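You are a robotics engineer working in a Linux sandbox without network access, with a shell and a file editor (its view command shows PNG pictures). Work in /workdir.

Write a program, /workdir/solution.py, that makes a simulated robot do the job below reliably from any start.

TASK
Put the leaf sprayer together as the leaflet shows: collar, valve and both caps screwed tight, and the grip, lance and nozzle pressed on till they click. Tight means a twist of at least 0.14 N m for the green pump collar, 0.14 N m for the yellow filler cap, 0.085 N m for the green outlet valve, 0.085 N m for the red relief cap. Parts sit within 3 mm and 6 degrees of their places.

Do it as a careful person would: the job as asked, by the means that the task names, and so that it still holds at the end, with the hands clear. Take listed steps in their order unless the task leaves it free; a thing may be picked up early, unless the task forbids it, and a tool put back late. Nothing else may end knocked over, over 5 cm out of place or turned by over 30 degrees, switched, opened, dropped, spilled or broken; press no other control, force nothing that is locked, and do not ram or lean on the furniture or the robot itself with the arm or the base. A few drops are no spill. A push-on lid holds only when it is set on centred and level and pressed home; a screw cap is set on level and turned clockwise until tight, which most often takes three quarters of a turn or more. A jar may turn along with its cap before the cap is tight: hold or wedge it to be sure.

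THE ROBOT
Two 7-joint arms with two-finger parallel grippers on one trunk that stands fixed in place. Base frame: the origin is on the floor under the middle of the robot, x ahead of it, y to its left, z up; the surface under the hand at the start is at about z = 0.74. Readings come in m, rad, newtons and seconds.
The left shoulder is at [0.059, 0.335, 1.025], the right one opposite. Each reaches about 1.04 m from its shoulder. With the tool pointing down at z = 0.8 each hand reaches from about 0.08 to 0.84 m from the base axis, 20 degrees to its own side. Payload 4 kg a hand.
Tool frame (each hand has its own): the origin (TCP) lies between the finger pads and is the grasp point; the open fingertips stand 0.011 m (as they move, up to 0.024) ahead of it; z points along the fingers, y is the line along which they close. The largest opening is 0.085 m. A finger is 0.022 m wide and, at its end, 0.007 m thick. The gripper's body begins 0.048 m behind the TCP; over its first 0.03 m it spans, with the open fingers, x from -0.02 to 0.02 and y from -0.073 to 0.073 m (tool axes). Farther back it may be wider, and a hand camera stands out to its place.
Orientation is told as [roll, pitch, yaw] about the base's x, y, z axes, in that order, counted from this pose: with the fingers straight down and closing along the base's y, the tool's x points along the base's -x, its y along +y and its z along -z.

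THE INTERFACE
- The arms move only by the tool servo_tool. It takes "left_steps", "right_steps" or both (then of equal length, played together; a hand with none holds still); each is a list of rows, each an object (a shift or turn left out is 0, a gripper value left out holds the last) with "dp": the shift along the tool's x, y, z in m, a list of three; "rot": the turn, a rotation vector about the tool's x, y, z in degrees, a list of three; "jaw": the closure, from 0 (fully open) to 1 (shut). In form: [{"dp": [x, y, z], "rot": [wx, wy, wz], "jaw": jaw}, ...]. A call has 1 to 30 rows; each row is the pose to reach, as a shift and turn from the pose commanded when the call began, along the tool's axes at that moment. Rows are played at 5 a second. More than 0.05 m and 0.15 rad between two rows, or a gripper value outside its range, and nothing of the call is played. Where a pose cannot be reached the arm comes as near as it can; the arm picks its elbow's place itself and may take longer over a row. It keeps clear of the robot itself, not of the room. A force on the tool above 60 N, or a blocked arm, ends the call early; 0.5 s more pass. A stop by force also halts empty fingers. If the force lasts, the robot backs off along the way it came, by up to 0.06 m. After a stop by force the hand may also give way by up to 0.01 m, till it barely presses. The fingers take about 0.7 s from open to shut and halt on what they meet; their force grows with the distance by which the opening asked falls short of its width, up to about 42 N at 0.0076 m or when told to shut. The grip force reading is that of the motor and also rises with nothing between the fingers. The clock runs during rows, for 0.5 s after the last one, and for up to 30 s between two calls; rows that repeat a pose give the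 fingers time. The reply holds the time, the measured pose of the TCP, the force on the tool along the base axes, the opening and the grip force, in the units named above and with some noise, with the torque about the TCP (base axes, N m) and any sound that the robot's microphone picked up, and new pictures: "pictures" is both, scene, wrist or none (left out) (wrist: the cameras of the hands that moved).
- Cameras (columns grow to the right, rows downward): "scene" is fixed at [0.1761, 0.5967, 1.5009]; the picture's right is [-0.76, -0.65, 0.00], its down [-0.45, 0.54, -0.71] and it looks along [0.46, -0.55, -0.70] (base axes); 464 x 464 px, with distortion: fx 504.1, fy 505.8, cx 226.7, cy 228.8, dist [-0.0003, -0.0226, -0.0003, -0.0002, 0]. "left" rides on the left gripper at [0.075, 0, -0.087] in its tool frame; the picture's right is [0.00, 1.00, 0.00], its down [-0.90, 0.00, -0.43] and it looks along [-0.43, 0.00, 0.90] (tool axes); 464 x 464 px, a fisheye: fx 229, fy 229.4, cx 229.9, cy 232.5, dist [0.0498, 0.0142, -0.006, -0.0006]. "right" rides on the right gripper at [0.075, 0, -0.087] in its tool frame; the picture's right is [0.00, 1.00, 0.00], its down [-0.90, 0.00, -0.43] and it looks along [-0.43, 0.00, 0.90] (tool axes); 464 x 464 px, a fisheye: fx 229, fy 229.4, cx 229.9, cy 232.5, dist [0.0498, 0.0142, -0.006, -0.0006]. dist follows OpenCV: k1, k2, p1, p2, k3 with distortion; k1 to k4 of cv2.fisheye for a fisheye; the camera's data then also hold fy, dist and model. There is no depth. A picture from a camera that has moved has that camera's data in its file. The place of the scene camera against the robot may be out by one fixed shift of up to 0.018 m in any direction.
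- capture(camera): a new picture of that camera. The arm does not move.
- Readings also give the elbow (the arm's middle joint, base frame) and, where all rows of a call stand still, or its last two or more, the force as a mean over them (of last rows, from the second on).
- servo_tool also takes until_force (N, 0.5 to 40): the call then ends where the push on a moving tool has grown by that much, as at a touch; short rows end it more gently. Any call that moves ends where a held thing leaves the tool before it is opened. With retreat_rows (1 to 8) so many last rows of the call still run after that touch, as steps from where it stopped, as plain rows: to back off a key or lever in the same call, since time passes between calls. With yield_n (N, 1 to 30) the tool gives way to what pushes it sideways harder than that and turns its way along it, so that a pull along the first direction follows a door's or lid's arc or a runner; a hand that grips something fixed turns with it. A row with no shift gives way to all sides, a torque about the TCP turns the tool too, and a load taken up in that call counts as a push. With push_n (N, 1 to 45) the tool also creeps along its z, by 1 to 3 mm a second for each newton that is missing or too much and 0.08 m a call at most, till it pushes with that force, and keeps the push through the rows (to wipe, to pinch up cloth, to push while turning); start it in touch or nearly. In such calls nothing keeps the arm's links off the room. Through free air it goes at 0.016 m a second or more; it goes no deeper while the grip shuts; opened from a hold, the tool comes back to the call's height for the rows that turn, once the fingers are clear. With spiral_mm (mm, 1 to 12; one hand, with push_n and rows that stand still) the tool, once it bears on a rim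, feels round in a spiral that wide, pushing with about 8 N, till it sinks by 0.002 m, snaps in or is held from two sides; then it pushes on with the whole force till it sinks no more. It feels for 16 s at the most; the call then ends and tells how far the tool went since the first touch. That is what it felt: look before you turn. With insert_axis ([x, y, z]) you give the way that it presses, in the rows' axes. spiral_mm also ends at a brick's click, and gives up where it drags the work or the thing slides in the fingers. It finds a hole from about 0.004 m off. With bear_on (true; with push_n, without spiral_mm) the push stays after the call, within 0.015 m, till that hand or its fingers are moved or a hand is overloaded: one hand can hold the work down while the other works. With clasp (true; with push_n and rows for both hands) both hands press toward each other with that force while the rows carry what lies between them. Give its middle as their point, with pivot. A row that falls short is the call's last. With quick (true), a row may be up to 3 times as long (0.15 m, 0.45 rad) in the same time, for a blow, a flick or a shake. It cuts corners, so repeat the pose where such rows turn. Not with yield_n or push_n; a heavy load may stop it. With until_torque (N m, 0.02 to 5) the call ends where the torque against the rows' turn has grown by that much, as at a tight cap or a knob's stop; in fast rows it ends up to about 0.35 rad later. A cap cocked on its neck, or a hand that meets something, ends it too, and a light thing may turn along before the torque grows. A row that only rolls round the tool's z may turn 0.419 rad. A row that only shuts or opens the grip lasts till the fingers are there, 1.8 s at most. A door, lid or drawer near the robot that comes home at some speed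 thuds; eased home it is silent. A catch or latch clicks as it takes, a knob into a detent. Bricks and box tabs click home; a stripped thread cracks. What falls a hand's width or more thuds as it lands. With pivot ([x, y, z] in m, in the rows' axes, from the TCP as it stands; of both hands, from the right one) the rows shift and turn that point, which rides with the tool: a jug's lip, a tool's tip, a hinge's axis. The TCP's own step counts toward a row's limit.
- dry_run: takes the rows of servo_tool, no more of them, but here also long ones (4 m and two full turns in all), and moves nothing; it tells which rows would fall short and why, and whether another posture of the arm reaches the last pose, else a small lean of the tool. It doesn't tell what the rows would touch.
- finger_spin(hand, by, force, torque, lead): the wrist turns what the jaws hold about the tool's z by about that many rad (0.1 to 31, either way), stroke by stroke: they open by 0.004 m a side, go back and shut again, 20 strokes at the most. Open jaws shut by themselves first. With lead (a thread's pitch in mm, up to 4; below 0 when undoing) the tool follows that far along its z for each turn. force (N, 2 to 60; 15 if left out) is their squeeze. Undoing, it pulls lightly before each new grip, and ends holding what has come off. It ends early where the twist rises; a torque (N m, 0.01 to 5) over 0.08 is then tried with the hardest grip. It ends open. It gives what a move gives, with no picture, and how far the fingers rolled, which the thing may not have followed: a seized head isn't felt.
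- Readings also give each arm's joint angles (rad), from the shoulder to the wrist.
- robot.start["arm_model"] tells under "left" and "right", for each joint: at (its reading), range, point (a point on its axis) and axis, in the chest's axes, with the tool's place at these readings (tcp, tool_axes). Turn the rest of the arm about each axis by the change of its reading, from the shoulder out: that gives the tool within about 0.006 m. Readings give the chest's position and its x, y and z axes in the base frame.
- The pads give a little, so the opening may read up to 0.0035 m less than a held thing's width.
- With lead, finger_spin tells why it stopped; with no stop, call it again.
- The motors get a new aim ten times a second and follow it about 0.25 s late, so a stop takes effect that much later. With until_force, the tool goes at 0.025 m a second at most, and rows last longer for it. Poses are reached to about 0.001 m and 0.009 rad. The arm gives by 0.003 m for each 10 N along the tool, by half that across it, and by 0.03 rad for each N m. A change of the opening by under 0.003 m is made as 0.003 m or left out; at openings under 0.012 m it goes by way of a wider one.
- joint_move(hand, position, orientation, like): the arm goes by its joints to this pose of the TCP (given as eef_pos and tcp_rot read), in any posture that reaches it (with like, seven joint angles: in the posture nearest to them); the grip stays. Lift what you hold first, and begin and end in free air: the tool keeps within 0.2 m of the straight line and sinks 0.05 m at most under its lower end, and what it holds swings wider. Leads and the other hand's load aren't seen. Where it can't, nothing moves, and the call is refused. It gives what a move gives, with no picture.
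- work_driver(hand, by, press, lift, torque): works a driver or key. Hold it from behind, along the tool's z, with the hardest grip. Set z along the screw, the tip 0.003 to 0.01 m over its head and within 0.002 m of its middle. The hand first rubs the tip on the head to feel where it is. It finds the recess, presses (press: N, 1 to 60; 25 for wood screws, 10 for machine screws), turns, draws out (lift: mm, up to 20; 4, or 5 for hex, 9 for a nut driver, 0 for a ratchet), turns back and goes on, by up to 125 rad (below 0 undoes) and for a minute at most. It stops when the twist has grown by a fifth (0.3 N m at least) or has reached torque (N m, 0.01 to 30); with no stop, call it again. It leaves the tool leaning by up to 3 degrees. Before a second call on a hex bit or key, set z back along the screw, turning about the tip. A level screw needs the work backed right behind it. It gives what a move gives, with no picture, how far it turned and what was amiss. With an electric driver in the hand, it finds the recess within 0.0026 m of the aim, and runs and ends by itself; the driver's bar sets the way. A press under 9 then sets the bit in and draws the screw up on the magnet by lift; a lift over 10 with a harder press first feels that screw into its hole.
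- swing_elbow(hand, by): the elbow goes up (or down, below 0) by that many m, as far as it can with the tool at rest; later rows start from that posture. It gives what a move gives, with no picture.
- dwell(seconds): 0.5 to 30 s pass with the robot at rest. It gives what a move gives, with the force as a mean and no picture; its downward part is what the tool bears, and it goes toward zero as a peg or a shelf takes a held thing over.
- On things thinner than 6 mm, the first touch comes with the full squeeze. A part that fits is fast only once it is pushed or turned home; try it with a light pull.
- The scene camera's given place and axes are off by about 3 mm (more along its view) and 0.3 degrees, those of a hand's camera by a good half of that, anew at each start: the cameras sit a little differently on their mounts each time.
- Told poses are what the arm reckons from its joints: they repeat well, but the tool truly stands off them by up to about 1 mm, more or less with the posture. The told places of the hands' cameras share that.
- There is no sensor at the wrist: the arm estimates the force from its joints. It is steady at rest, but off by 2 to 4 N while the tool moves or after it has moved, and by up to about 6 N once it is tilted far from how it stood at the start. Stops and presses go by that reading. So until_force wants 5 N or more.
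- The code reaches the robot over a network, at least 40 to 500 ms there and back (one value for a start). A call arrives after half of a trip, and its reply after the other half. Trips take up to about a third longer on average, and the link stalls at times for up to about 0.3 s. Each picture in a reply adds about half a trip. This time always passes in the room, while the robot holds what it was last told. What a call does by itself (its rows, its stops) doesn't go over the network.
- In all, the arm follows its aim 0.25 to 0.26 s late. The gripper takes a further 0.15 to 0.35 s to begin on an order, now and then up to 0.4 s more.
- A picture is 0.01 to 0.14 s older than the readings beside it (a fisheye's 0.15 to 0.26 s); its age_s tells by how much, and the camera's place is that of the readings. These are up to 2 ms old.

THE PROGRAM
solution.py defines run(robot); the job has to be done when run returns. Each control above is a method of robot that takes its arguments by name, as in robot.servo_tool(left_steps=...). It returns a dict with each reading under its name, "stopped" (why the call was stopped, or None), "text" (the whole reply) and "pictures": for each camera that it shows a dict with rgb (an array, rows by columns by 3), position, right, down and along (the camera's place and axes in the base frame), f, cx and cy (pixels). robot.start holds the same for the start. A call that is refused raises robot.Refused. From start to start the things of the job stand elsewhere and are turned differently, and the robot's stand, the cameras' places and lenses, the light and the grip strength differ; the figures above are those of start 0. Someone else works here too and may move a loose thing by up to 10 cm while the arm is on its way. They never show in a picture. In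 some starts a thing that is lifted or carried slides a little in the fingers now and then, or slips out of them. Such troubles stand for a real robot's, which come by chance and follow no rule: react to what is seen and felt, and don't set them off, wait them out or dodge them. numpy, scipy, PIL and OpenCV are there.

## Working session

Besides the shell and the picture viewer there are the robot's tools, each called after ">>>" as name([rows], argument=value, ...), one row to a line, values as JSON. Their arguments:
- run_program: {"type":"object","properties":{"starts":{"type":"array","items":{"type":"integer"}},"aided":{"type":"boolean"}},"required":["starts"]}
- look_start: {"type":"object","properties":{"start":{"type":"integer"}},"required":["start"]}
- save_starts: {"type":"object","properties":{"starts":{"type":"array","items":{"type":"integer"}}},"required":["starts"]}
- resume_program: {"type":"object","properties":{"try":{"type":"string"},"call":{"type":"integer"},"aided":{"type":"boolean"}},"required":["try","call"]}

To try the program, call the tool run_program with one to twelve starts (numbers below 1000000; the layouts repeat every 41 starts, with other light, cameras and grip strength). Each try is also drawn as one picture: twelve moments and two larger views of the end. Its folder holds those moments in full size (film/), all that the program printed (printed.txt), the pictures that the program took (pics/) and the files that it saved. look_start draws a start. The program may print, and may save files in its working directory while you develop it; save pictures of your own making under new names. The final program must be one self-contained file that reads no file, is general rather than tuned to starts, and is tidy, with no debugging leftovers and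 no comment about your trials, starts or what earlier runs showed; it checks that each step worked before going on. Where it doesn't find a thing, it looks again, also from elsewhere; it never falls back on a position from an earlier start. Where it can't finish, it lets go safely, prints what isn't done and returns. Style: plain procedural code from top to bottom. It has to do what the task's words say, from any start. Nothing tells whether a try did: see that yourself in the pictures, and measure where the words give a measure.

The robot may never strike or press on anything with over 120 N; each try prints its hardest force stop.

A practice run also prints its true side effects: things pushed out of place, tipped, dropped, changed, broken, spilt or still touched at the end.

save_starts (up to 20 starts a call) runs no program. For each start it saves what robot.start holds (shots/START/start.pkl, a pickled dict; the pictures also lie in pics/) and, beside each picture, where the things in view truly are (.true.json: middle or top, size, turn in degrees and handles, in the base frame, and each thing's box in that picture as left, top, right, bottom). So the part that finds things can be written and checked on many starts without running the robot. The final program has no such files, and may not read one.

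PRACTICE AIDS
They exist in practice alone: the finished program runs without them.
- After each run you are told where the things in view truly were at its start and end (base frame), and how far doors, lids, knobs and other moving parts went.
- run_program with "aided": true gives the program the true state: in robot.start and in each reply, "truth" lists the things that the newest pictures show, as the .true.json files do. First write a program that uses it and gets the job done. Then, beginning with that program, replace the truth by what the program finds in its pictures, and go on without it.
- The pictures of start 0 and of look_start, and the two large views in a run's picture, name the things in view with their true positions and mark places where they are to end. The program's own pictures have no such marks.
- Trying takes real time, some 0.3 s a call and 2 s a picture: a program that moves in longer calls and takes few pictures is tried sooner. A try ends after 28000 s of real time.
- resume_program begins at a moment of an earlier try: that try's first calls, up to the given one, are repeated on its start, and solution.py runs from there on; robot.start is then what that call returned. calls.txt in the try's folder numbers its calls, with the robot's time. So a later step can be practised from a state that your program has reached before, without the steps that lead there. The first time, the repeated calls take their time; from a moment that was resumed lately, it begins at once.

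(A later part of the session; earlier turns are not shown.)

```bash
cd /workdir; ls; wc -l src/*.py; cat src/a_const.py src/b_geom.py
```

```text
__pycache__
dev
pics
runs
shots
solution.py
src
start0
  103 src/a_const.py
  211 src/b_geom.py
   91 src/c_world.py
  281 src/d_motion.py
  223 src/e_vision.py
  223 src/f_find.py
  173 src/g_look.py
  255 src/h_plan.py
  411 src/i_steps.py
 1971 total
"""Puts the leaf sprayer together as its leaflet shows.

Lengths are in mm and angles in degrees; only joint angles are in rad. A pose is a 4 x 4 matrix.
A part's own frame has its origin in the middle of its lower end and its z along its axis.
"""
import functools
import itertools
from types import SimpleNamespace

import cv2
import numpy as np
from scipy import ndimage
from scipy.spatial.transform import Rotation

X, Y, Z = np.eye(3)
DOWNWARD = np.diag([-1.0, 1.0, -1.0, 1.0])
HANDS = ("left", "right")
NOTHING = np.zeros((0, 16))

SHOULDER = np.array([60.0, 330.0, 1025.0])
UPPER_ARM, FOREARM, WRIST_TO_TCP, REACH = 420.8, 314.3, 309.5, 718
JOINT_LIMITS = np.array([2.0, 2.1, 2.9, 2.45, 2.3, 1.95, 2.85])
JOINT_STIFFNESS = 1.16e6  # N mm per rad
FULL_OPENING = 85.2
CAMERA = np.array([75.0, 0.0, -87.0])

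TABLE_TOP, BOARD_TOP, TANK_HEIGHT = 740.0, 748.6, 95.0
HOVER, PUSH = 16, 50  # how high above its neck a part is looked at; how far one is pushed out of a tight spot
THREAD_LEAD, FREE_TURN = 3, 700  # mm a turn; the degrees that a cap goes before it begins to bind
TANK_WEIGHT, TANK_HOLD = 3, 0.018  # N; the twist in N m that friction holds the tank against, for each N on it

# The stands that the board has for some of the parts, from its middle: x, y, radius, height.
STANDS = {"barrel": (60, 180, 21, 20), "plunger": (60, 260, 19, 10), "grip": (-60, 330, 14, 14), "poppet": (-100, 250, 15, 5),
          "dip tube": (100, -350, 13, 30), "lance": (70, 340, 13, 20), "filter": (-100, -280, 13, 10)}

# The tank's necks: x, y, and their turned sections as for the parts.
PUMP, FILLER, RELIEF, OUTLET = (0, 58), (0, -60), (-36, 0), (36, 0)
NECKS = {PUMP: [(95, 115, 21.5), (115, 122, 16.75)], FILLER: [(95, 113, 25)],
         RELIEF: [(95, 112, 9.5)], OUTLET: [(95, 112, 9.5)]}
BORES = {PUMP: (120.9, 14.3), FILLER: (111.9, 20.4), RELIEF: (109.6, 6.1), OUTLET: (109.6, 6.1)}

# The parts in the leaflet's order.
#   sections: turned sections (from z, to z, radius[, radius at the upper end]); colours: one for each section
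#   holes: rims (z, radius) in the end faces
#   width, bands: the opening at which the fingers hold it, and the stretches of its axis where they may
#   neck, mouth, rest: where it goes, the height at which it meets its partner, the height at which it comes to rest
#   drop: how far it may fall when it is let go; home: its height once it is screwed or pressed on
#   twist: the least twist in N m, for those that are screwed on
PARTS = {
    "seal": dict(sections=[(0, 8, 21.5)], colours=["coral"], holes=[(0, 17.5), (8, 17.5)],
                 width=8, bands=[(0, 8)], neck=PUMP, mouth=122, rest=115.2, drop=7.5),
    "barrel": dict(sections=[(0, 88, 13.75), (88, 96, 21)], colours=["black"] * 2, holes=[(96, 11.8)],
                   width=42, bands=[(88, 96)], neck=PUMP, mouth=123, rest=35.4, drop=6),
    "ball": dict(sections=[(0, 18.8, 9.4)], colours=["blue"], holes=[],
                 width=19, bands=[(5.4, 13.4)], neck=PUMP, mouth=131.4, rest=39, drop=91),
    "plunger": dict(sections=[(0, 11, 10.5), (11, 107, 4), (107, 109, 4, 2.5)], colours=["coral", None, None], holes=[],
                    width=8, bands=[(75, 107)], neck=PUMP, mouth=131.4, rest=57.9, drop=7),
    "collar": dict(sections=[(0, 33, 26.7)], colours=["green"], holes=[(0, 22), (33, 4.7)],
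                   width=54, bands=[(0, 33)], neck=PUMP, mouth=167, rest=110.9, drop=1, home=104.9, twist=0.14),
    "grip": dict(sections=[(0, 14, 9.5), (14, 24, 20), (24, 29, 20, 15)], colours=["black"] * 3, holes=[],
                 width=40, bands=[(14, 24)], neck=PUMP, mouth=167, rest=156, drop=0, home=154.9),
    "poppet": dict(sections=[(0, 18, 5.5), (18, 28, 9.5)], colours=["brass"] * 2, holes=[],
                   width=19, bands=[(18, 28)], neck=RELIEF, mouth=112, rest=93.4, drop=4),
    "strainer": dict(sections=[(0, 3, 18, 20), (3, 42, 20), (42, 52, 25)], colours=["white"] * 3, holes=[(52, 17.5)],
                     width=50, bands=[(42, 52)], neck=FILLER, mouth=113, rest=70.4, drop=5),
    "red cap": dict(sections=[(0, 28, 14.75)], colours=["red"], holes=[(0, 10.25), (28, 2)],
                    width=30, bands=[(0, 28)], neck=RELIEF, mouth=122, rest=106.4, drop=1, home=100.4, twist=0.085),
    "yellow cap": dict(sections=[(0, 27, 29.5)], colours=["yellow"], holes=[(0, 25.25)],
                       width=59, bands=[(0, 27)], neck=FILLER, mouth=123, rest=107, drop=1, home=100.9, twist=0.14),
    "dip tube": dict(sections=[(0, 80, 4.5), (80, 96, 5.6), (96, 106, 9.5)], colours=["white"] * 3, holes=[(106, 2.5)],
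                     width=19, bands=[(96, 106)], neck=OUTLET, mouth=112, rest=15.4, drop=4),
    "valve": dict(sections=[(0, 20, 15), (20, 24, 15, 12.6), (24, 45, 12.6), (45, 59, 10.6)], colours=["green"] * 4,
                  holes=[(0, 10.7), (59, 5.2)],
                  width=21, bands=[(45, 59)], neck=OUTLET, mouth=122, rest=105.9, drop=1, home=99.9, twist=0.085),
    "lance": dict(sections=[(0, 12, 4.75), (12, 29, 9), (29, 75, 4.5), (75, 89, 8)], colours=["brass"] * 4, holes=[(89, 5)],
                  width=16, bands=[(75, 89)], neck=OUTLET, mouth=159, rest=147.9, drop=0, home=146.9),
    "filter": dict(sections=[(0, 11, 4.3), (11, 19, 7.9)], colours=[None, "blue"], holes=[(19, 2)],
                   width=16, bands=[(11, 19)], neck=OUTLET, mouth=236, rest=224.9, drop=1),
    "nozzle": dict(sections=[(0, 32, 12), (32, 34, 12, 10)], colours=["orange"] * 2, holes=[(0, 8.5)],
                   width=24, bands=[(0, 32), (0, 17)], neck=OUTLET, mouth=244, rest=230.6, drop=0, home=225),
}

# The nozzle's spout points along its x: the height of the spout's axis, and its sections.
SPOUT_HEIGHT, SPOUT = 26, [(10, 21, 6.5), (21, 26, 6.5, 3)]

# The valve's button: how far it stands out from the axis, from z, to z.
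BUTTON = 20, 32, 44

# Colours by hue, saturation and value against the tank's white: a shade has the colour where all terms are above 0.
COLOURS = {
    "red": lambda h, s, v: [(h + 14) / 5, (13 - h) / 4, (s - 0.33) / 0.1, (v - 0.1) / 0.1],
    "coral": lambda h, s, v: [(h - 4) / 4, (21 - h) / 4, (s + 0.3 * v - 0.74) / 0.1, (v - 0.12) / 0.1],
    "orange": lambda h, s, v: [(h - 11) / 4, (31 - h) / 4, (s + 0.45 * v - h / 100 - 0.73) / 0.1, (v - 0.15) / 0.1],
    "brass": lambda h, s, v: [(h + 35 * s - 56) / 4, (h - 15 - 15 * np.minimum(v, 1)) / 4, (72 - h) / 5,
                              (s - 0.13) / 0.1, (v - 0.1) / 0.1],
    "yellow": lambda h, s, v: [(h + 20 * s - 48) / 4, (58 - h) / 5, (s + 0.3 * v - 0.73) / 0.1, (v - 0.15) / 0.1],
    "green": lambda h, s, v: [(h - 65) / 15, (170 - h) / 15, (s - 0.15) / 0.1, (v - 0.04) / 0.05],
    "blue": lambda h, s, v: [(h - 200) / 10, (262 - h) / 10, (s - 0.18) / 0.1, (v - 0.12) / 0.1],
    "black": lambda h, s, v: [(np.maximum(0.55 - 0.58 * s, 0.22) - v) / 0.1],
    "white": lambda h, s, v: [(0.52 - s - 0.33 * np.minimum(v, 1)) / 0.1, (v - 0.33) / 0.1],
}

state = SimpleNamespace()


# ---------------------------------------------------------------- geometry

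def unit(v):
    return v / np.sqrt(np.square(v).sum(-1, keepdims=True) + 1e-24)


def pose(p=(0, 0, 0), R=np.eye(3)):
    T = np.eye(4)
    T[:3, :3], T[:3, 3] = R, p
    return T


def turn(axis, degrees):
    """A pose that turns about an axis through the origin."""
    return pose(R=cv2.Rodrigues(np.radians(np.multiply(axis, degrees)))[0])


def inverse(T):
    return pose(-T[:3, 3] @ T[:3, :3], T[:3, :3].T)


def carry(T, points):
    return np.asarray(points, float) @ T[:3, :3].T + T[:3, 3]


def shifted(T, by):
    return pose(T[:3, 3] + by, T[:3, :3])


def nudged(T, step):
    """T shifted by step[:3] (mm) and turned about its own origin by step[3:] (degrees)."""
    return pose(T[:3, 3] + step[:3], turn(step[3:6], 1)[:3, :3] @ T[:3, :3])


def swung(T, point, degrees):
    """T turned about the upright line through the point."""
    return pose(point) @ turn(Z, degrees) @ pose(-point) @ T


def angle(a, b):
    return np.degrees(np.arccos(np.clip(np.dot(a, b), -1, 1)))


def gap(A, B):
    """Distance (mm) and angle (degrees) between two poses."""
    return np.linalg.norm(A[:3, 3] - B[:3, 3]), angle(1, (np.sum(A[:3, :3] * B[:3, :3]) - 1) / 2)


def heading(v):
    return np.degrees(np.arctan2(v[1], v[0]))


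def wrapped(degrees):
    return (degrees + 180) % 360 - 180


def line(A, B, step=40, bend=8):
    """Poses on the straight way from A to B, without A."""
    far, bent = gap(A, B)
    n = int(max(far / step, bent / bend)) + 1
    whole = np.r_[B[:3, 3] - A[:3, 3], Rotation.from_matrix(B[:3, :3] @ A[:3, :3].T).as_rotvec(degrees=True)]
    return [nudged(A, whole * k / n) for k in range(1, n + 1)]


# A solid is a row: its pose (3 x 4), its three half sizes, and 1 for a cylinder or 0 for a box.

def box(x0, x1, y0, y1, z0, z1, cylinder=0):
    low, high = np.array([x0, y0, z0], float), np.array([x1, y1, z1], float)
    return np.r_[pose((low + high) / 2)[:3].ravel(), abs(high - low) / 2, cylinder]


def cylinder(r, z0, z1, x=0, y=0):
    return box(x - r, x + r, y - r, y + r, z0, z1, 1)


def placed(T, solids):
    solids = np.array(solids, float).reshape(-1, 16)
    frames = T[:3, :3] @ solids[:, :12].reshape(-1, 3, 4)
    frames[:, :, 3] += T[:3, 3]
    return np.c_[frames.reshape(-1, 12), solids[:, 12:]]


def within(solids, points):
    """The points in the frame of each solid."""
    frames = solids[:, :12].reshape(-1, 3, 4)
    return (points - frames[:, None, :, 3]) @ frames[:, :, :3]


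def distances(solids, points):
    """Signed distance from each solid to each point."""
    p = abs(within(solids, points))
    curved = solids[:, 15] > 0
    p[curved, :, 0] = np.hypot(p[curved, :, 0], p[curved, :, 1])
    p[curved, :, 1] = 0
    p -= solids[:, None, 12:15]
    return np.linalg.norm(np.maximum(p, 0), axis=2) + np.minimum(p.max(2), 0)


def clearance(solids, points, enough=25):
    """The least distance between the solids and the points, counted up to enough."""
    groups = np.resize(points, (len(points) // 24 + 1, 24, 3))
    centres = groups.mean(1)
    near = distances(solids, centres) < np.sqrt(np.square(groups - centres[:, None]).sum(2).max(1)) + enough
    return min(enough, distances(solids[near.any(1)], groups[near.any(0)].reshape(-1, 3)).min()) if near.any() else enough


def hidden(solids, eye, points, grow=0.0):
    """Which of the points lie behind a solid as seen from the eye."""
    if len(solids) > 8 and len(points):
        centre = points.mean(0)
        spread = np.linalg.norm(points - centre, axis=1).max()
        along = np.linspace(eye, centre, 16)
        room = np.linspace(0, spread, 16) + np.linalg.norm(centre - eye) / 30 + abs(grow) * 2
        solids = solids[(distances(solids, along) < room).any(1)]
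    o = within(solids, eye[None])
    d = within(solids, points) - o + 1e-9
    half = solids[:, None, 12:15] + grow
    a, b = (-half - o) / d, (half - o) / d
    a, b = np.minimum(a, b).T, np.maximum(a, b).T
    enter, leave = np.maximum(np.maximum(a[0], a[1]), a[2]).T, np.minimum(np.minimum(b[0], b[1]), b[2]).T
    dd = d[..., 0] ** 2 + d[..., 1] ** 2
    middle = -(o[..., 0] * d[..., 0] + o[..., 1] * d[..., 1]) / dd
    spread = middle ** 2 - (o[..., 0] ** 2 + o[..., 1] ** 2 - half[..., 0] ** 2) / dd
    spread = np.where(solids[:, 15:] > 0, np.sqrt(np.maximum(spread, 0)), np.inf)
    enter, leave = np.maximum(enter, middle - spread), np.minimum(leave, middle + spread)
    return ((enter < leave) & (enter < 1) & (leave > 0)).any(0)


def skin(solids, spacing, grow=0):
    """Points that cover the surface of the solids."""
    points = []
    for s in solids:
        axes = [np.linspace(-h, h, int(2 * h / spacing) + 2) for h in s[12:15] + grow]
        p = np.stack(np.meshgrid(*axes), -1).reshape(-1, 3)
        p = p[(abs(p) > s[12:15] + grow - 1e-6).any(1)]
        if s[15]:
            p[:, :2] = unit(p[:, :2]) * abs(p[:, :2]).max(1, keepdims=True)
        points.append(carry(s[:12].reshape(3, 4), p))
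    return np.vstack(points)


# ---------------------------------------------------------------- the hand and the arm

def tip(width):
    """How far the fingertips stand ahead of the TCP at this opening."""
    return np.sqrt(57.5 ** 2 - (width / 2 - 5.5) ** 2) - 33


def link(y0, z0, y1, z1, half_thickness, half_width):
    length = np.hypot(y1 - y0, z1 - z0)
    T = pose((0, y0, z0)) @ turn(X, np.degrees(np.arctan2(y0 - y1, z1 - z0)))
    return placed(T, box(-half_width, half_width, -half_thickness, half_thickness, -3, length + 3))[0]


@functools.lru_cache(None)
def hand_shape(width, spare=4):
    """The hand at this opening in its tool frame: the solids, and points on their skin, with room to spare at the body."""
    y, z = width / 2, tip(width)
    finger = [box(-11, 11, y, y + 7.5, z - 38, z), box(-8, 8, y + 7, y + 13.5, z - 38, z - 6)]
    links = [link(y + 9, z - 34, y + 25, z - 50, 6, 13), link(y + 25, z - 50, 59 + width / 20, -64 - width / 4, 6, 13),
             link(y + 7, z - 45, 13, -77, 5, 19), link(59 + width / 20, -64 - width / 4, 30, -84, 6, 13)]
    finger, links = [np.vstack([s, placed(turn(Z, 180), s)]) for s in (finger, links)]
    body = np.array([box(-20, 20, -22, 22, -70, -48), box(-32, 32, -40, 40, -100, -66), cylinder(40, -160, -96),
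                     cylinder(46, -330, -160), box(-58, -30, -19, 19, -123, -83), box(35, 84, -46, 46, -166, -128)])
    camera = np.array([box(60, 97, -18, 18, -118, -81)])
    points = [skin(finger, 5), skin(links, 9, spare / 4), skin(body[:1], 9), skin(body[1:], 15, spare), skin(camera, 10, spare)]
    return np.vstack([finger, links, body]), np.vstack(points)


def mirrored(hand, T):
    """The right arm is the mirror image of the left one."""
    return T * np.outer([1, -1, 1, 1], [1, -1, 1, 1]) if hand == "right" else T


def wrist(T):
    return T[:3, 3] - WRIST_TO_TCP * T[:3, 2]


def posture(hand, T, like=None, beyond=0):
    """Joint angles, elbow up, that put the tool at T, or None. With like: the nearest ones, whatever the limits.

    The limits leave some room in reserve; beyond tells what share of it may be used.
    """
    T = mirrored(hand, T)
    w = wrist(T) - SHOULDER
    far = np.linalg.norm(w)
    from_body = min(np.hypot(*wrist(T)[:2]), np.hypot(w[0], w[1] + 2 * SHOULDER[1]))  # the trunk and the other shoulder
    if like is None and not (290 - 10 * beyond < far < REACH + 12 * beyond and from_body > 195 - 15 * beyond):
        return None
    q1 = -np.arctan2(w[1], w[0])
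    q4 = np.arccos(np.clip((far ** 2 - UPPER_ARM ** 2 - FOREARM ** 2) / (2 * UPPER_ARM * FOREARM), -1, 1))
    q2 = np.arccos(w[2] / far) - np.arctan2(FOREARM * np.sin(q4), UPPER_ARM + FOREARM * np.cos(q4))
    c, s, cp, sp = np.cos(q1), np.sin(q1), np.cos(q2 + q4), np.sin(q2 + q4)
    M = np.array([[cp * c, -cp * s, -sp], [s, c, 0], [sp * c, -sp * s, cp]]) @ T[:3, :3]
    found = []
    for bend in (1, -1):
        q5, q7 = np.arctan2(bend * M[1, 2], bend * M[0, 2]), np.arctan2(-bend * M[2, 1], bend * M[2, 0])
        q = np.array([q1, q2, 0, q4, q5, bend * np.arccos(np.clip(M[2, 2], -1, 1)), q7])
        if like is not None:
            found.append(q + 2 * np.pi * np.round((like - q) / (2 * np.pi)))
        elif (abs(q) < JOINT_LIMITS + 0.12 * beyond).all():
            return q
    return min(found, key=lambda q: abs(q - like).sum(), default=None)


def tool_pose(hand, q):
    q = np.degrees(q)
    T = pose(SHOULDER) @ turn(Z, -q[0]) @ turn(Y, q[1]) @ pose(UPPER_ARM * Z) @ turn(Z, q[2]) @ turn(Y, q[3])
    return mirrored(hand, T @ pose(FOREARM * Z) @ turn(Z, q[4]) @ turn(Y, q[5]) @ turn(Z, q[6] + 180) @ pose(WRIST_TO_TCP * Z))
```

```bash
cd /workdir; cat src/c_world.py src/d_motion.py
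```

```text
# ---------------------------------------------------------------- what stands on the table

def height(name):
    return PARTS[name]["sections"][-1][1]


def middle(name, T):
    return carry(T, height(name) / 2 * Z)


def spun_like(name, T, like):
    """The pose T of a part; a round one is turned about its axis to be as near as it can to the pose like."""
    return T if name == "nozzle" else T @ turn(Z, heading(T[:3, :3].T @ like[:3, 0]))


def turned_pieces(name):
    """The frame, the section and the colour of each turned piece of a part."""
    pieces = [(np.eye(4), s, colour or "plain") for s, colour in zip(PARTS[name]["sections"], PARTS[name]["colours"])]
    return pieces + [(pose(SPOUT_HEIGHT * Z) @ turn(Y, 90), s, "orange") for s in SPOUT if name == "nozzle"]


@functools.lru_cache(None)
def part_solids(name):
    if name == "seal":
        return np.vstack([placed(turn(Z, a), box(17.5, 21.3, -3, 3, 0, 8)) for a in range(0, 360, 15)])
    return np.vstack([placed(frame, cylinder((s[2] + s[-1]) / 2, s[0], s[1])) for frame, s, _ in turned_pieces(name)])


def part_hull(name):
    """The solids of a part that a hand keeps clear of. The valve's button may point any way."""
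    return np.vstack([part_solids(name), cylinder(*BUTTON) if name == "valve" else NOTHING])


@functools.lru_cache(None)
def part_skin(name):
    return skin(part_solids(name), 6)


def tank_solids(skip=None):
    """The tank with all that is on it so far, in its own frame."""
    solids = [box(-60, 60, -100, 100, 0, TANK_HEIGHT), box(-8, 8, -152, -100, 24, 88)]
    solids += [cylinder(r, z0, z1, *neck) for neck, sections in NECKS.items() for z0, z1, r in sections]
    return np.vstack(solids + [placed(T, part_hull(name)) for name, T in state.mounted.items() if name != skip])


def stands(skip=None):
    return placed(state.board, [cylinder(r, -8, h, x, y) for name, (x, y, r, h) in STANDS.items() if name != skip])


def leaflet():
    return placed(state.board @ pose((178, 0, -9)) @ turn(Y, 28), box(0, 60, 25, 495, -20, 315))


def screens(name):
    """What may hide this part from a camera: the leaflet, the stands, the tank and the other parts."""
    others = [placed(T, part_hull(n)) for n, T in state.loose.items() if n != name]
    return np.vstack([leaflet(), stands(), placed(state.tank, tank_solids(name))] + others)


def slab(top):
    """A solid that covers the whole table up to this height."""
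    return box(200, 1200, -1200, 1200, 600, top)


def floors():
    return np.vstack([slab(TABLE_TOP), placed(state.board, box(-150, 150, -400, 400, -20, 0))])


def obstacles(skip=None):
    """All that the hands keep clear of. Till the tank is found, that is the whole space where it may stand."""
    if state.tank is None:
        return np.array([slab(TABLE_TOP), box(400, 900, -600, 600, 600, TABLE_TOP + 140), box(770, 1100, -100, 600, 600, 1020)])
    return np.vstack([floors(), screens(skip)])


def floor_under(point):
    """The height of the table, the board or the tank's top at this place."""
    if (abs(carry(inverse(state.tank), point)[:2]) < [60, 100]).all():
        return BOARD_TOP + TANK_HEIGHT
    return BOARD_TOP if (abs(carry(inverse(state.board), point)[:2]) < [150, 400]).all() else TABLE_TOP


def floors_near(point, radius=12):
    return [floor_under(point + radius * d) for d in (X, -X, Y, -Y)]


def on_neck(name, z):
    """The pose in the tank's frame of a part that stands on its neck at this height."""
    return pose((*PARTS[name]["neck"], z)) @ turn(Z, 180)


# ---------------------------------------------------------------- moving

class Trouble(Exception):
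    """A step did not go as planned."""


def attempt(step, *arguments):
    """Runs a step, and tells whether it went through."""
    try:
        step(*arguments)
    except Trouble as trouble:
        print("Trouble:", trouble)
        return False
    return True


def order(control, **arguments):
    try:
        state.reading = getattr(state.robot, control)(**arguments)
    except state.robot.Refused as refusal:
        raise Trouble("the robot refused a move (%s)" % refusal)
    state.clicked |= any(sound in str(state.reading.get("heard")) for sound in ("click", "snap"))
    return state.reading


def measured(hand):
    R = Rotation.from_euler("xyz", state.reading[hand + "_tcp_rot"]).as_matrix()
    return pose(np.multiply(state.reading[hand + "_eef_pos"], 1000), R) @ DOWNWARD


def joints(hand):
    return np.array(state.reading[hand + "_joint angles"], float)


def opening(hand):
    return 1000 * state.reading[hand + "_grip_width"]


def force(hand):
    return np.array(state.reading.get(hand + "_mean force", state.reading[hand + "_wrist_force"]), float)


def other(hand):
    return HANDS[hand == "left"]


def jaw(width):
    return float(np.clip(1 - width / FULL_OPENING, 0, 1))


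def set_jaws(hand, width):
    order("servo_tool", **{hand + "_steps": [{"jaw": jaw(width)}]})
    return opening(hand)


def play(hand, poses, width=None, **options):
    """Plays the poses as rows and keeps track of the commanded pose. False if the rows were stopped."""
    while poses:
        start, rows = state.aim[hand], []
        for T in poses[:30]:
            D = inverse(start) @ T
            rot = Rotation.from_matrix(D[:3, :3]).as_rotvec(degrees=True)
            rows.append({"dp": (D[:3, 3] / 1000).tolist(), "rot": rot.tolist()})
            if width is not None:
                rows[-1]["jaw"] = jaw(width)
            if np.linalg.norm(rot) > 150:
                break
        played, poses = poses[:len(rows)], poses[len(rows):]
        reply = order("servo_tool", **{hand + "_steps": rows}, **options)
        state.aim[hand] = played[-1]
        if reply["stopped"]:
            here = measured(hand)
            way = [T for A, B in zip([start] + played, played) for T in line(A, B, 0.3, 0.3)]
            on_the_way = "row's line" in reply["text"]
            state.aim[hand] = min(way, key=lambda T: np.hypot(*gap(T, here))) if on_the_way else here
            return False
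    return True


def settle(hand):
    """With the tool in free air, its measured pose tells what the commanded one is. True if they agreed."""
    here = measured(hand)
    far, bent = gap(here, state.aim[hand])
    state.aim[hand] = here if far > 1.5 or bent > 1.2 else line(state.aim[hand], here, far / 2.5 + 1e-6, 360)[0]
    return far < 3 and bent < 2


def through(hand, goals, step):
    return [T for A, B in zip((state.aim[hand], *goals), goals) for T in line(A, B, step)]


def glide(hand, *goals, width=None, step=25):
    """Moves through free air along straight lines."""
    way = through(hand, goals, step)
    arrived = play(hand, way + way[-1:], width)
    return settle(hand) and arrived


def feel(hand, *goals, step=4.5, newtons=7):
    """Moves slowly through the goals and stops at a touch. Gives how far short of the last one the tool stands."""
    play(hand, through(hand, goals, step), until_force=newtons)
    return gap(measured(hand), goals[-1])[0]


def pushing(hand, T, newtons):
    """The pose to command so that the tool, held at T, pushes straight down with this force: the arm gives."""
    push = -newtons * Z
    step = np.r_[0.15 * (push + T[:3, 2] * (T[:3, 2] @ push)), 0, 0, 0]
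    elbow = np.multiply(state.reading[hand + "_elbow"], 1000)
    for joint in (mirrored(hand, pose(SHOULDER))[:3, 3], elbow, wrist(T)):
        give = np.cross(T[:3, 3] - joint, push) / JOINT_STIFFNESS
        step += np.r_[np.cross(give, T[:3, 3] - joint), np.degrees(give)]
    return nudged(T, step)


def load(hand, width=None):
    """Points that cover the hand and what it holds, in the tool's frame."""
    points = hand_shape(round(opening(hand) if width is None else width))[1]
    if state.held.get(hand):
        name, T = state.held[hand]
        points = np.vstack([points, carry(T, part_skin(name))])
    return points


def hand_solids(hand):
    return placed(measured(hand), hand_shape(round(opening(hand)))[0])


def outward(hand, point):
    """The level direction from the shoulder to the point."""
    return unit((point - mirrored(hand, pose(SHOULDER))[:3, 3]) * [1, 1, 0])


def raised(hand, T, points, level, lean):
    """T leant outward and lifted until the points are above the level, where the arm is neither stretched nor upright."""
    T = nudged(T, np.r_[0, 0, 0, lean * np.cross(outward(hand, T[:3, 3]), Z)])
    T = mirrored(hand, shifted(T, max(0, level - carry(T, points)[:, 2].min()) * Z))
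    w = wrist(T) - SHOULDER
    out = np.hypot(w[0], w[1])
    nearest = 0.22 * UPPER_ARM + np.sqrt(max(FOREARM ** 2 - (0.975 * UPPER_ARM - w[2]) ** 2, 0))
    farthest = np.sqrt(max((REACH - 1) ** 2 - w[2] ** 2, 0))
    return mirrored(hand, shifted(T, (np.clip(out, nearest, farthest) - out) * unit(w * [1, 1, 0])))


def swing(hand, A, B, qa, qb):
    """The tool's poses while the joints go evenly from qa to qb."""
    n = int(abs(qb - qa).max() / 0.02) + 2
    off = A[:3, 3] - tool_pose(hand, qa)[:3, 3]
    fine = [shifted(tool_pose(hand, qa + (qb - qa) * k / n), off * (1 - k / n)) for k in range(1, n)] + [B]
    way, last = [], A
    for T, following in zip(fine, fine[1:]):
        far, bent = gap(last, following)
        if far > 42 or bent > 7.8:
            way, last = way + line(last, T, 45, 8.2), T
    return way + line(last, B, 45, 8.2)


def is_free(start, way, points, solids, margin):
    """Whether the way keeps the margin, or at least as much room as there is at its ends."""
    margin = min([margin] + [clearance(solids, carry(T, points)) - 1 for T in (start, way[-1])])
    fine = (T for A, B in zip([start] + way, way) for T in line(A, B, 15, 5))
    return all(clearance(solids, carry(T, points), max(margin, 0)) >= margin for T in fine)


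def route(hand, goal, q_goal, points, by_joints):
    """A free way to the goal: the poses up, across and down, and the joint angles at the end of the way across."""
    start, solids = state.aim[hand], np.vstack([obstacles(), hand_solids(other(hand))])
    q_start, direct = posture(hand, start, joints(hand)), line(start, goal)
    near = gap(start, goal)[0] < 110 and abs(q_goal - q_start).max() < 0.6
    if near and not by_joints and is_free(start, direct, points, solids, 8):
        return [], direct, [], q_goal
    blanket, margin = np.vstack([solids, slab(TABLE_TOP + (150 if by_joints else 100))]), 50 if by_joints else 18
    for lean, level in itertools.product((0, 14), TABLE_TOP + np.array([125, 160, 200, 240, 290, 340])):
        A, B = raised(hand, start, points, level, lean), raised(hand, goal, points, level, lean)
        qa, qb = posture(hand, A, q_start), posture(hand, B, q_goal)
        up, across, down = line(start, A), swing(hand, A, B, qa, qb), line(B, goal)
        fine = (T for P, Q in zip([A] + across, across) for T in line(P, Q, 20, 5))
        if (is_free(start, up, points, solids, 10) and is_free(B, down, points, solids, 10)
                and all(clearance(blanket, carry(T, points), 60) > margin for T in fine)):
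            return up, across, down, qb
    raise Trouble("no free way for the %s hand" % hand)


def drive(hand, goal, width, by_joints):
    """Follows a free way to the goal, by the joints where the arm has to change its posture. True if it is there then."""
    q = posture(hand, goal)
    q = posture(hand, goal, beyond=1) if q is None else q
    if q is None:
        raise Trouble("the %s hand does not reach its place" % hand)
    by_joints = by_joints or q[5] * joints(hand)[5] < 0 or joints(hand)[1] < 0
    up, across, down, q = route(hand, goal, q, np.vstack([load(hand), load(hand, width)]), by_joints)
    if by_joints:
        unhindered = play(hand, up)
        if unhindered:
            rpy = Rotation.from_matrix((across[-1] @ DOWNWARD)[:3, :3]).as_euler("xyz")
            order("joint_move", hand=hand, position=(across[-1][:3, 3] / 1000).tolist(), orientation=rpy.tolist(),
                  like=q.tolist())
            state.aim[hand] = across[-1]
            unhindered = not state.reading["stopped"] and play(hand, down + [goal], width)
    else:
        way = up + across + down
        way = [T for before, T in zip([state.aim[hand]] + way, way) if max(gap(before, T)) > 0.01]
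        unhindered = play(hand, way + [goal], width)
    there = settle(hand)
    if not unhindered:
        raise Trouble("the %s hand was stopped on its way" % hand)
    return there


def travel(hand, goal, width=None):
    """Takes the hand to the goal after the other hand has made room. A goal that it fails at is shunned after that."""
    if state.at_work == other(hand):
        park(other(hand))
    state.at_work = hand
    state.shunned[hand].append(wrist(goal))
    if not (drive(hand, goal, width, False) or drive(hand, goal, width, True)):
        raise Trouble("the %s hand does not get to its place" % hand)
    state.shunned[hand].pop()
    if abs(joints(hand)[2]) > 0.9 and joints(hand)[1] > 0.45:
        order("swing_elbow", hand=hand, by=0.3)
        settle(hand)


def park(hand):
    state.at_work = hand
    for yaw in sorted((90, 180, 250), key=lambda a: abs(wrapped(a - heading(-mirrored(hand, state.aim[hand])[:3, 0])))):
        goal = mirrored(hand, pose((480, 560, 1000)) @ turn(Z, yaw) @ DOWNWARD)
        if posture(hand, goal) is not None:
            travel(hand, goal)
            break
    state.at_work = None


def reachable(hand, poses, beyond=0):
    """The posture at the first of the poses, if the arm gets from there to the others too."""
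    found = []
    for T in poses:
        found.append(posture(hand, T, beyond=beyond))
        shunned = any(np.linalg.norm(wrist(T) - place) < 35 for place in state.shunned[hand])
        if shunned or found[-1] is None or abs(found[-1] - found[0]).max() > 0.9:
            return None
    return found[0]


def effort(hand, q, before=None):
    """A price for a posture: for its distance from the one before, a nearly straight wrist and a stretched elbow."""
    before = joints(hand) if before is None else before
    return (0.35 * abs(q - before).max() + 1.5 * (q[5] * before[5] < 0) + 12 * max(0, 0.5 - abs(q[5]))
            + 4 * max(0, 0.7 - q[3]) + 10 * max(0, 0.3 - q[1]) + 2 * max(0, abs(q[6]) - 2.5))


def viewpoint(target, distance, hands, unlike, slope):
    """The hand and tool pose from which the target is best seen.

    If possible that is not from the places in unlike, and at least slope degrees away from straight above.
    """
    solids, choices = obstacles(), []
    blockers = solids[distances(solids, target[None])[:, 0] > 12]
    for hand in hands:
        hinge = np.cross(outward(hand, target), Z)
        for lean in range(0, 60, 12):
            for yaw in range(0, 360, 20):
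                T = pose(target) @ turn(hinge, lean) @ turn(Z, yaw) @ DOWNWARD @ pose((-18, 0, -distance))
                q = reachable(hand, [T])
                if q is not None:
                    sight = unit(carry(T, CAMERA) - target)
                    alike = sum(max(0, 32 - angle(sight, unit(eye - target))) for eye in unlike)
                    change = 2.5 * (state.at_work == other(hand))
                    steep = max(0, slope - angle(sight, Z))
                    choices.append((lean / 20 + effort(hand, q) + (alike + steep) / 6 + change, hand, T))
    best = None
    for price, hand, T in sorted(choices, key=lambda c: c[0]):
        if best and price >= best[0]:
            break
        if clearance(solids, carry(T, load(hand))) > 14:
            price += 8 * hidden(blockers, carry(T, CAMERA), target + 12 * np.array([X, -X, Y, -Y])).mean()
            if not best or price < best[0]:
                best = price, hand, T
    return best and best[1:]
```

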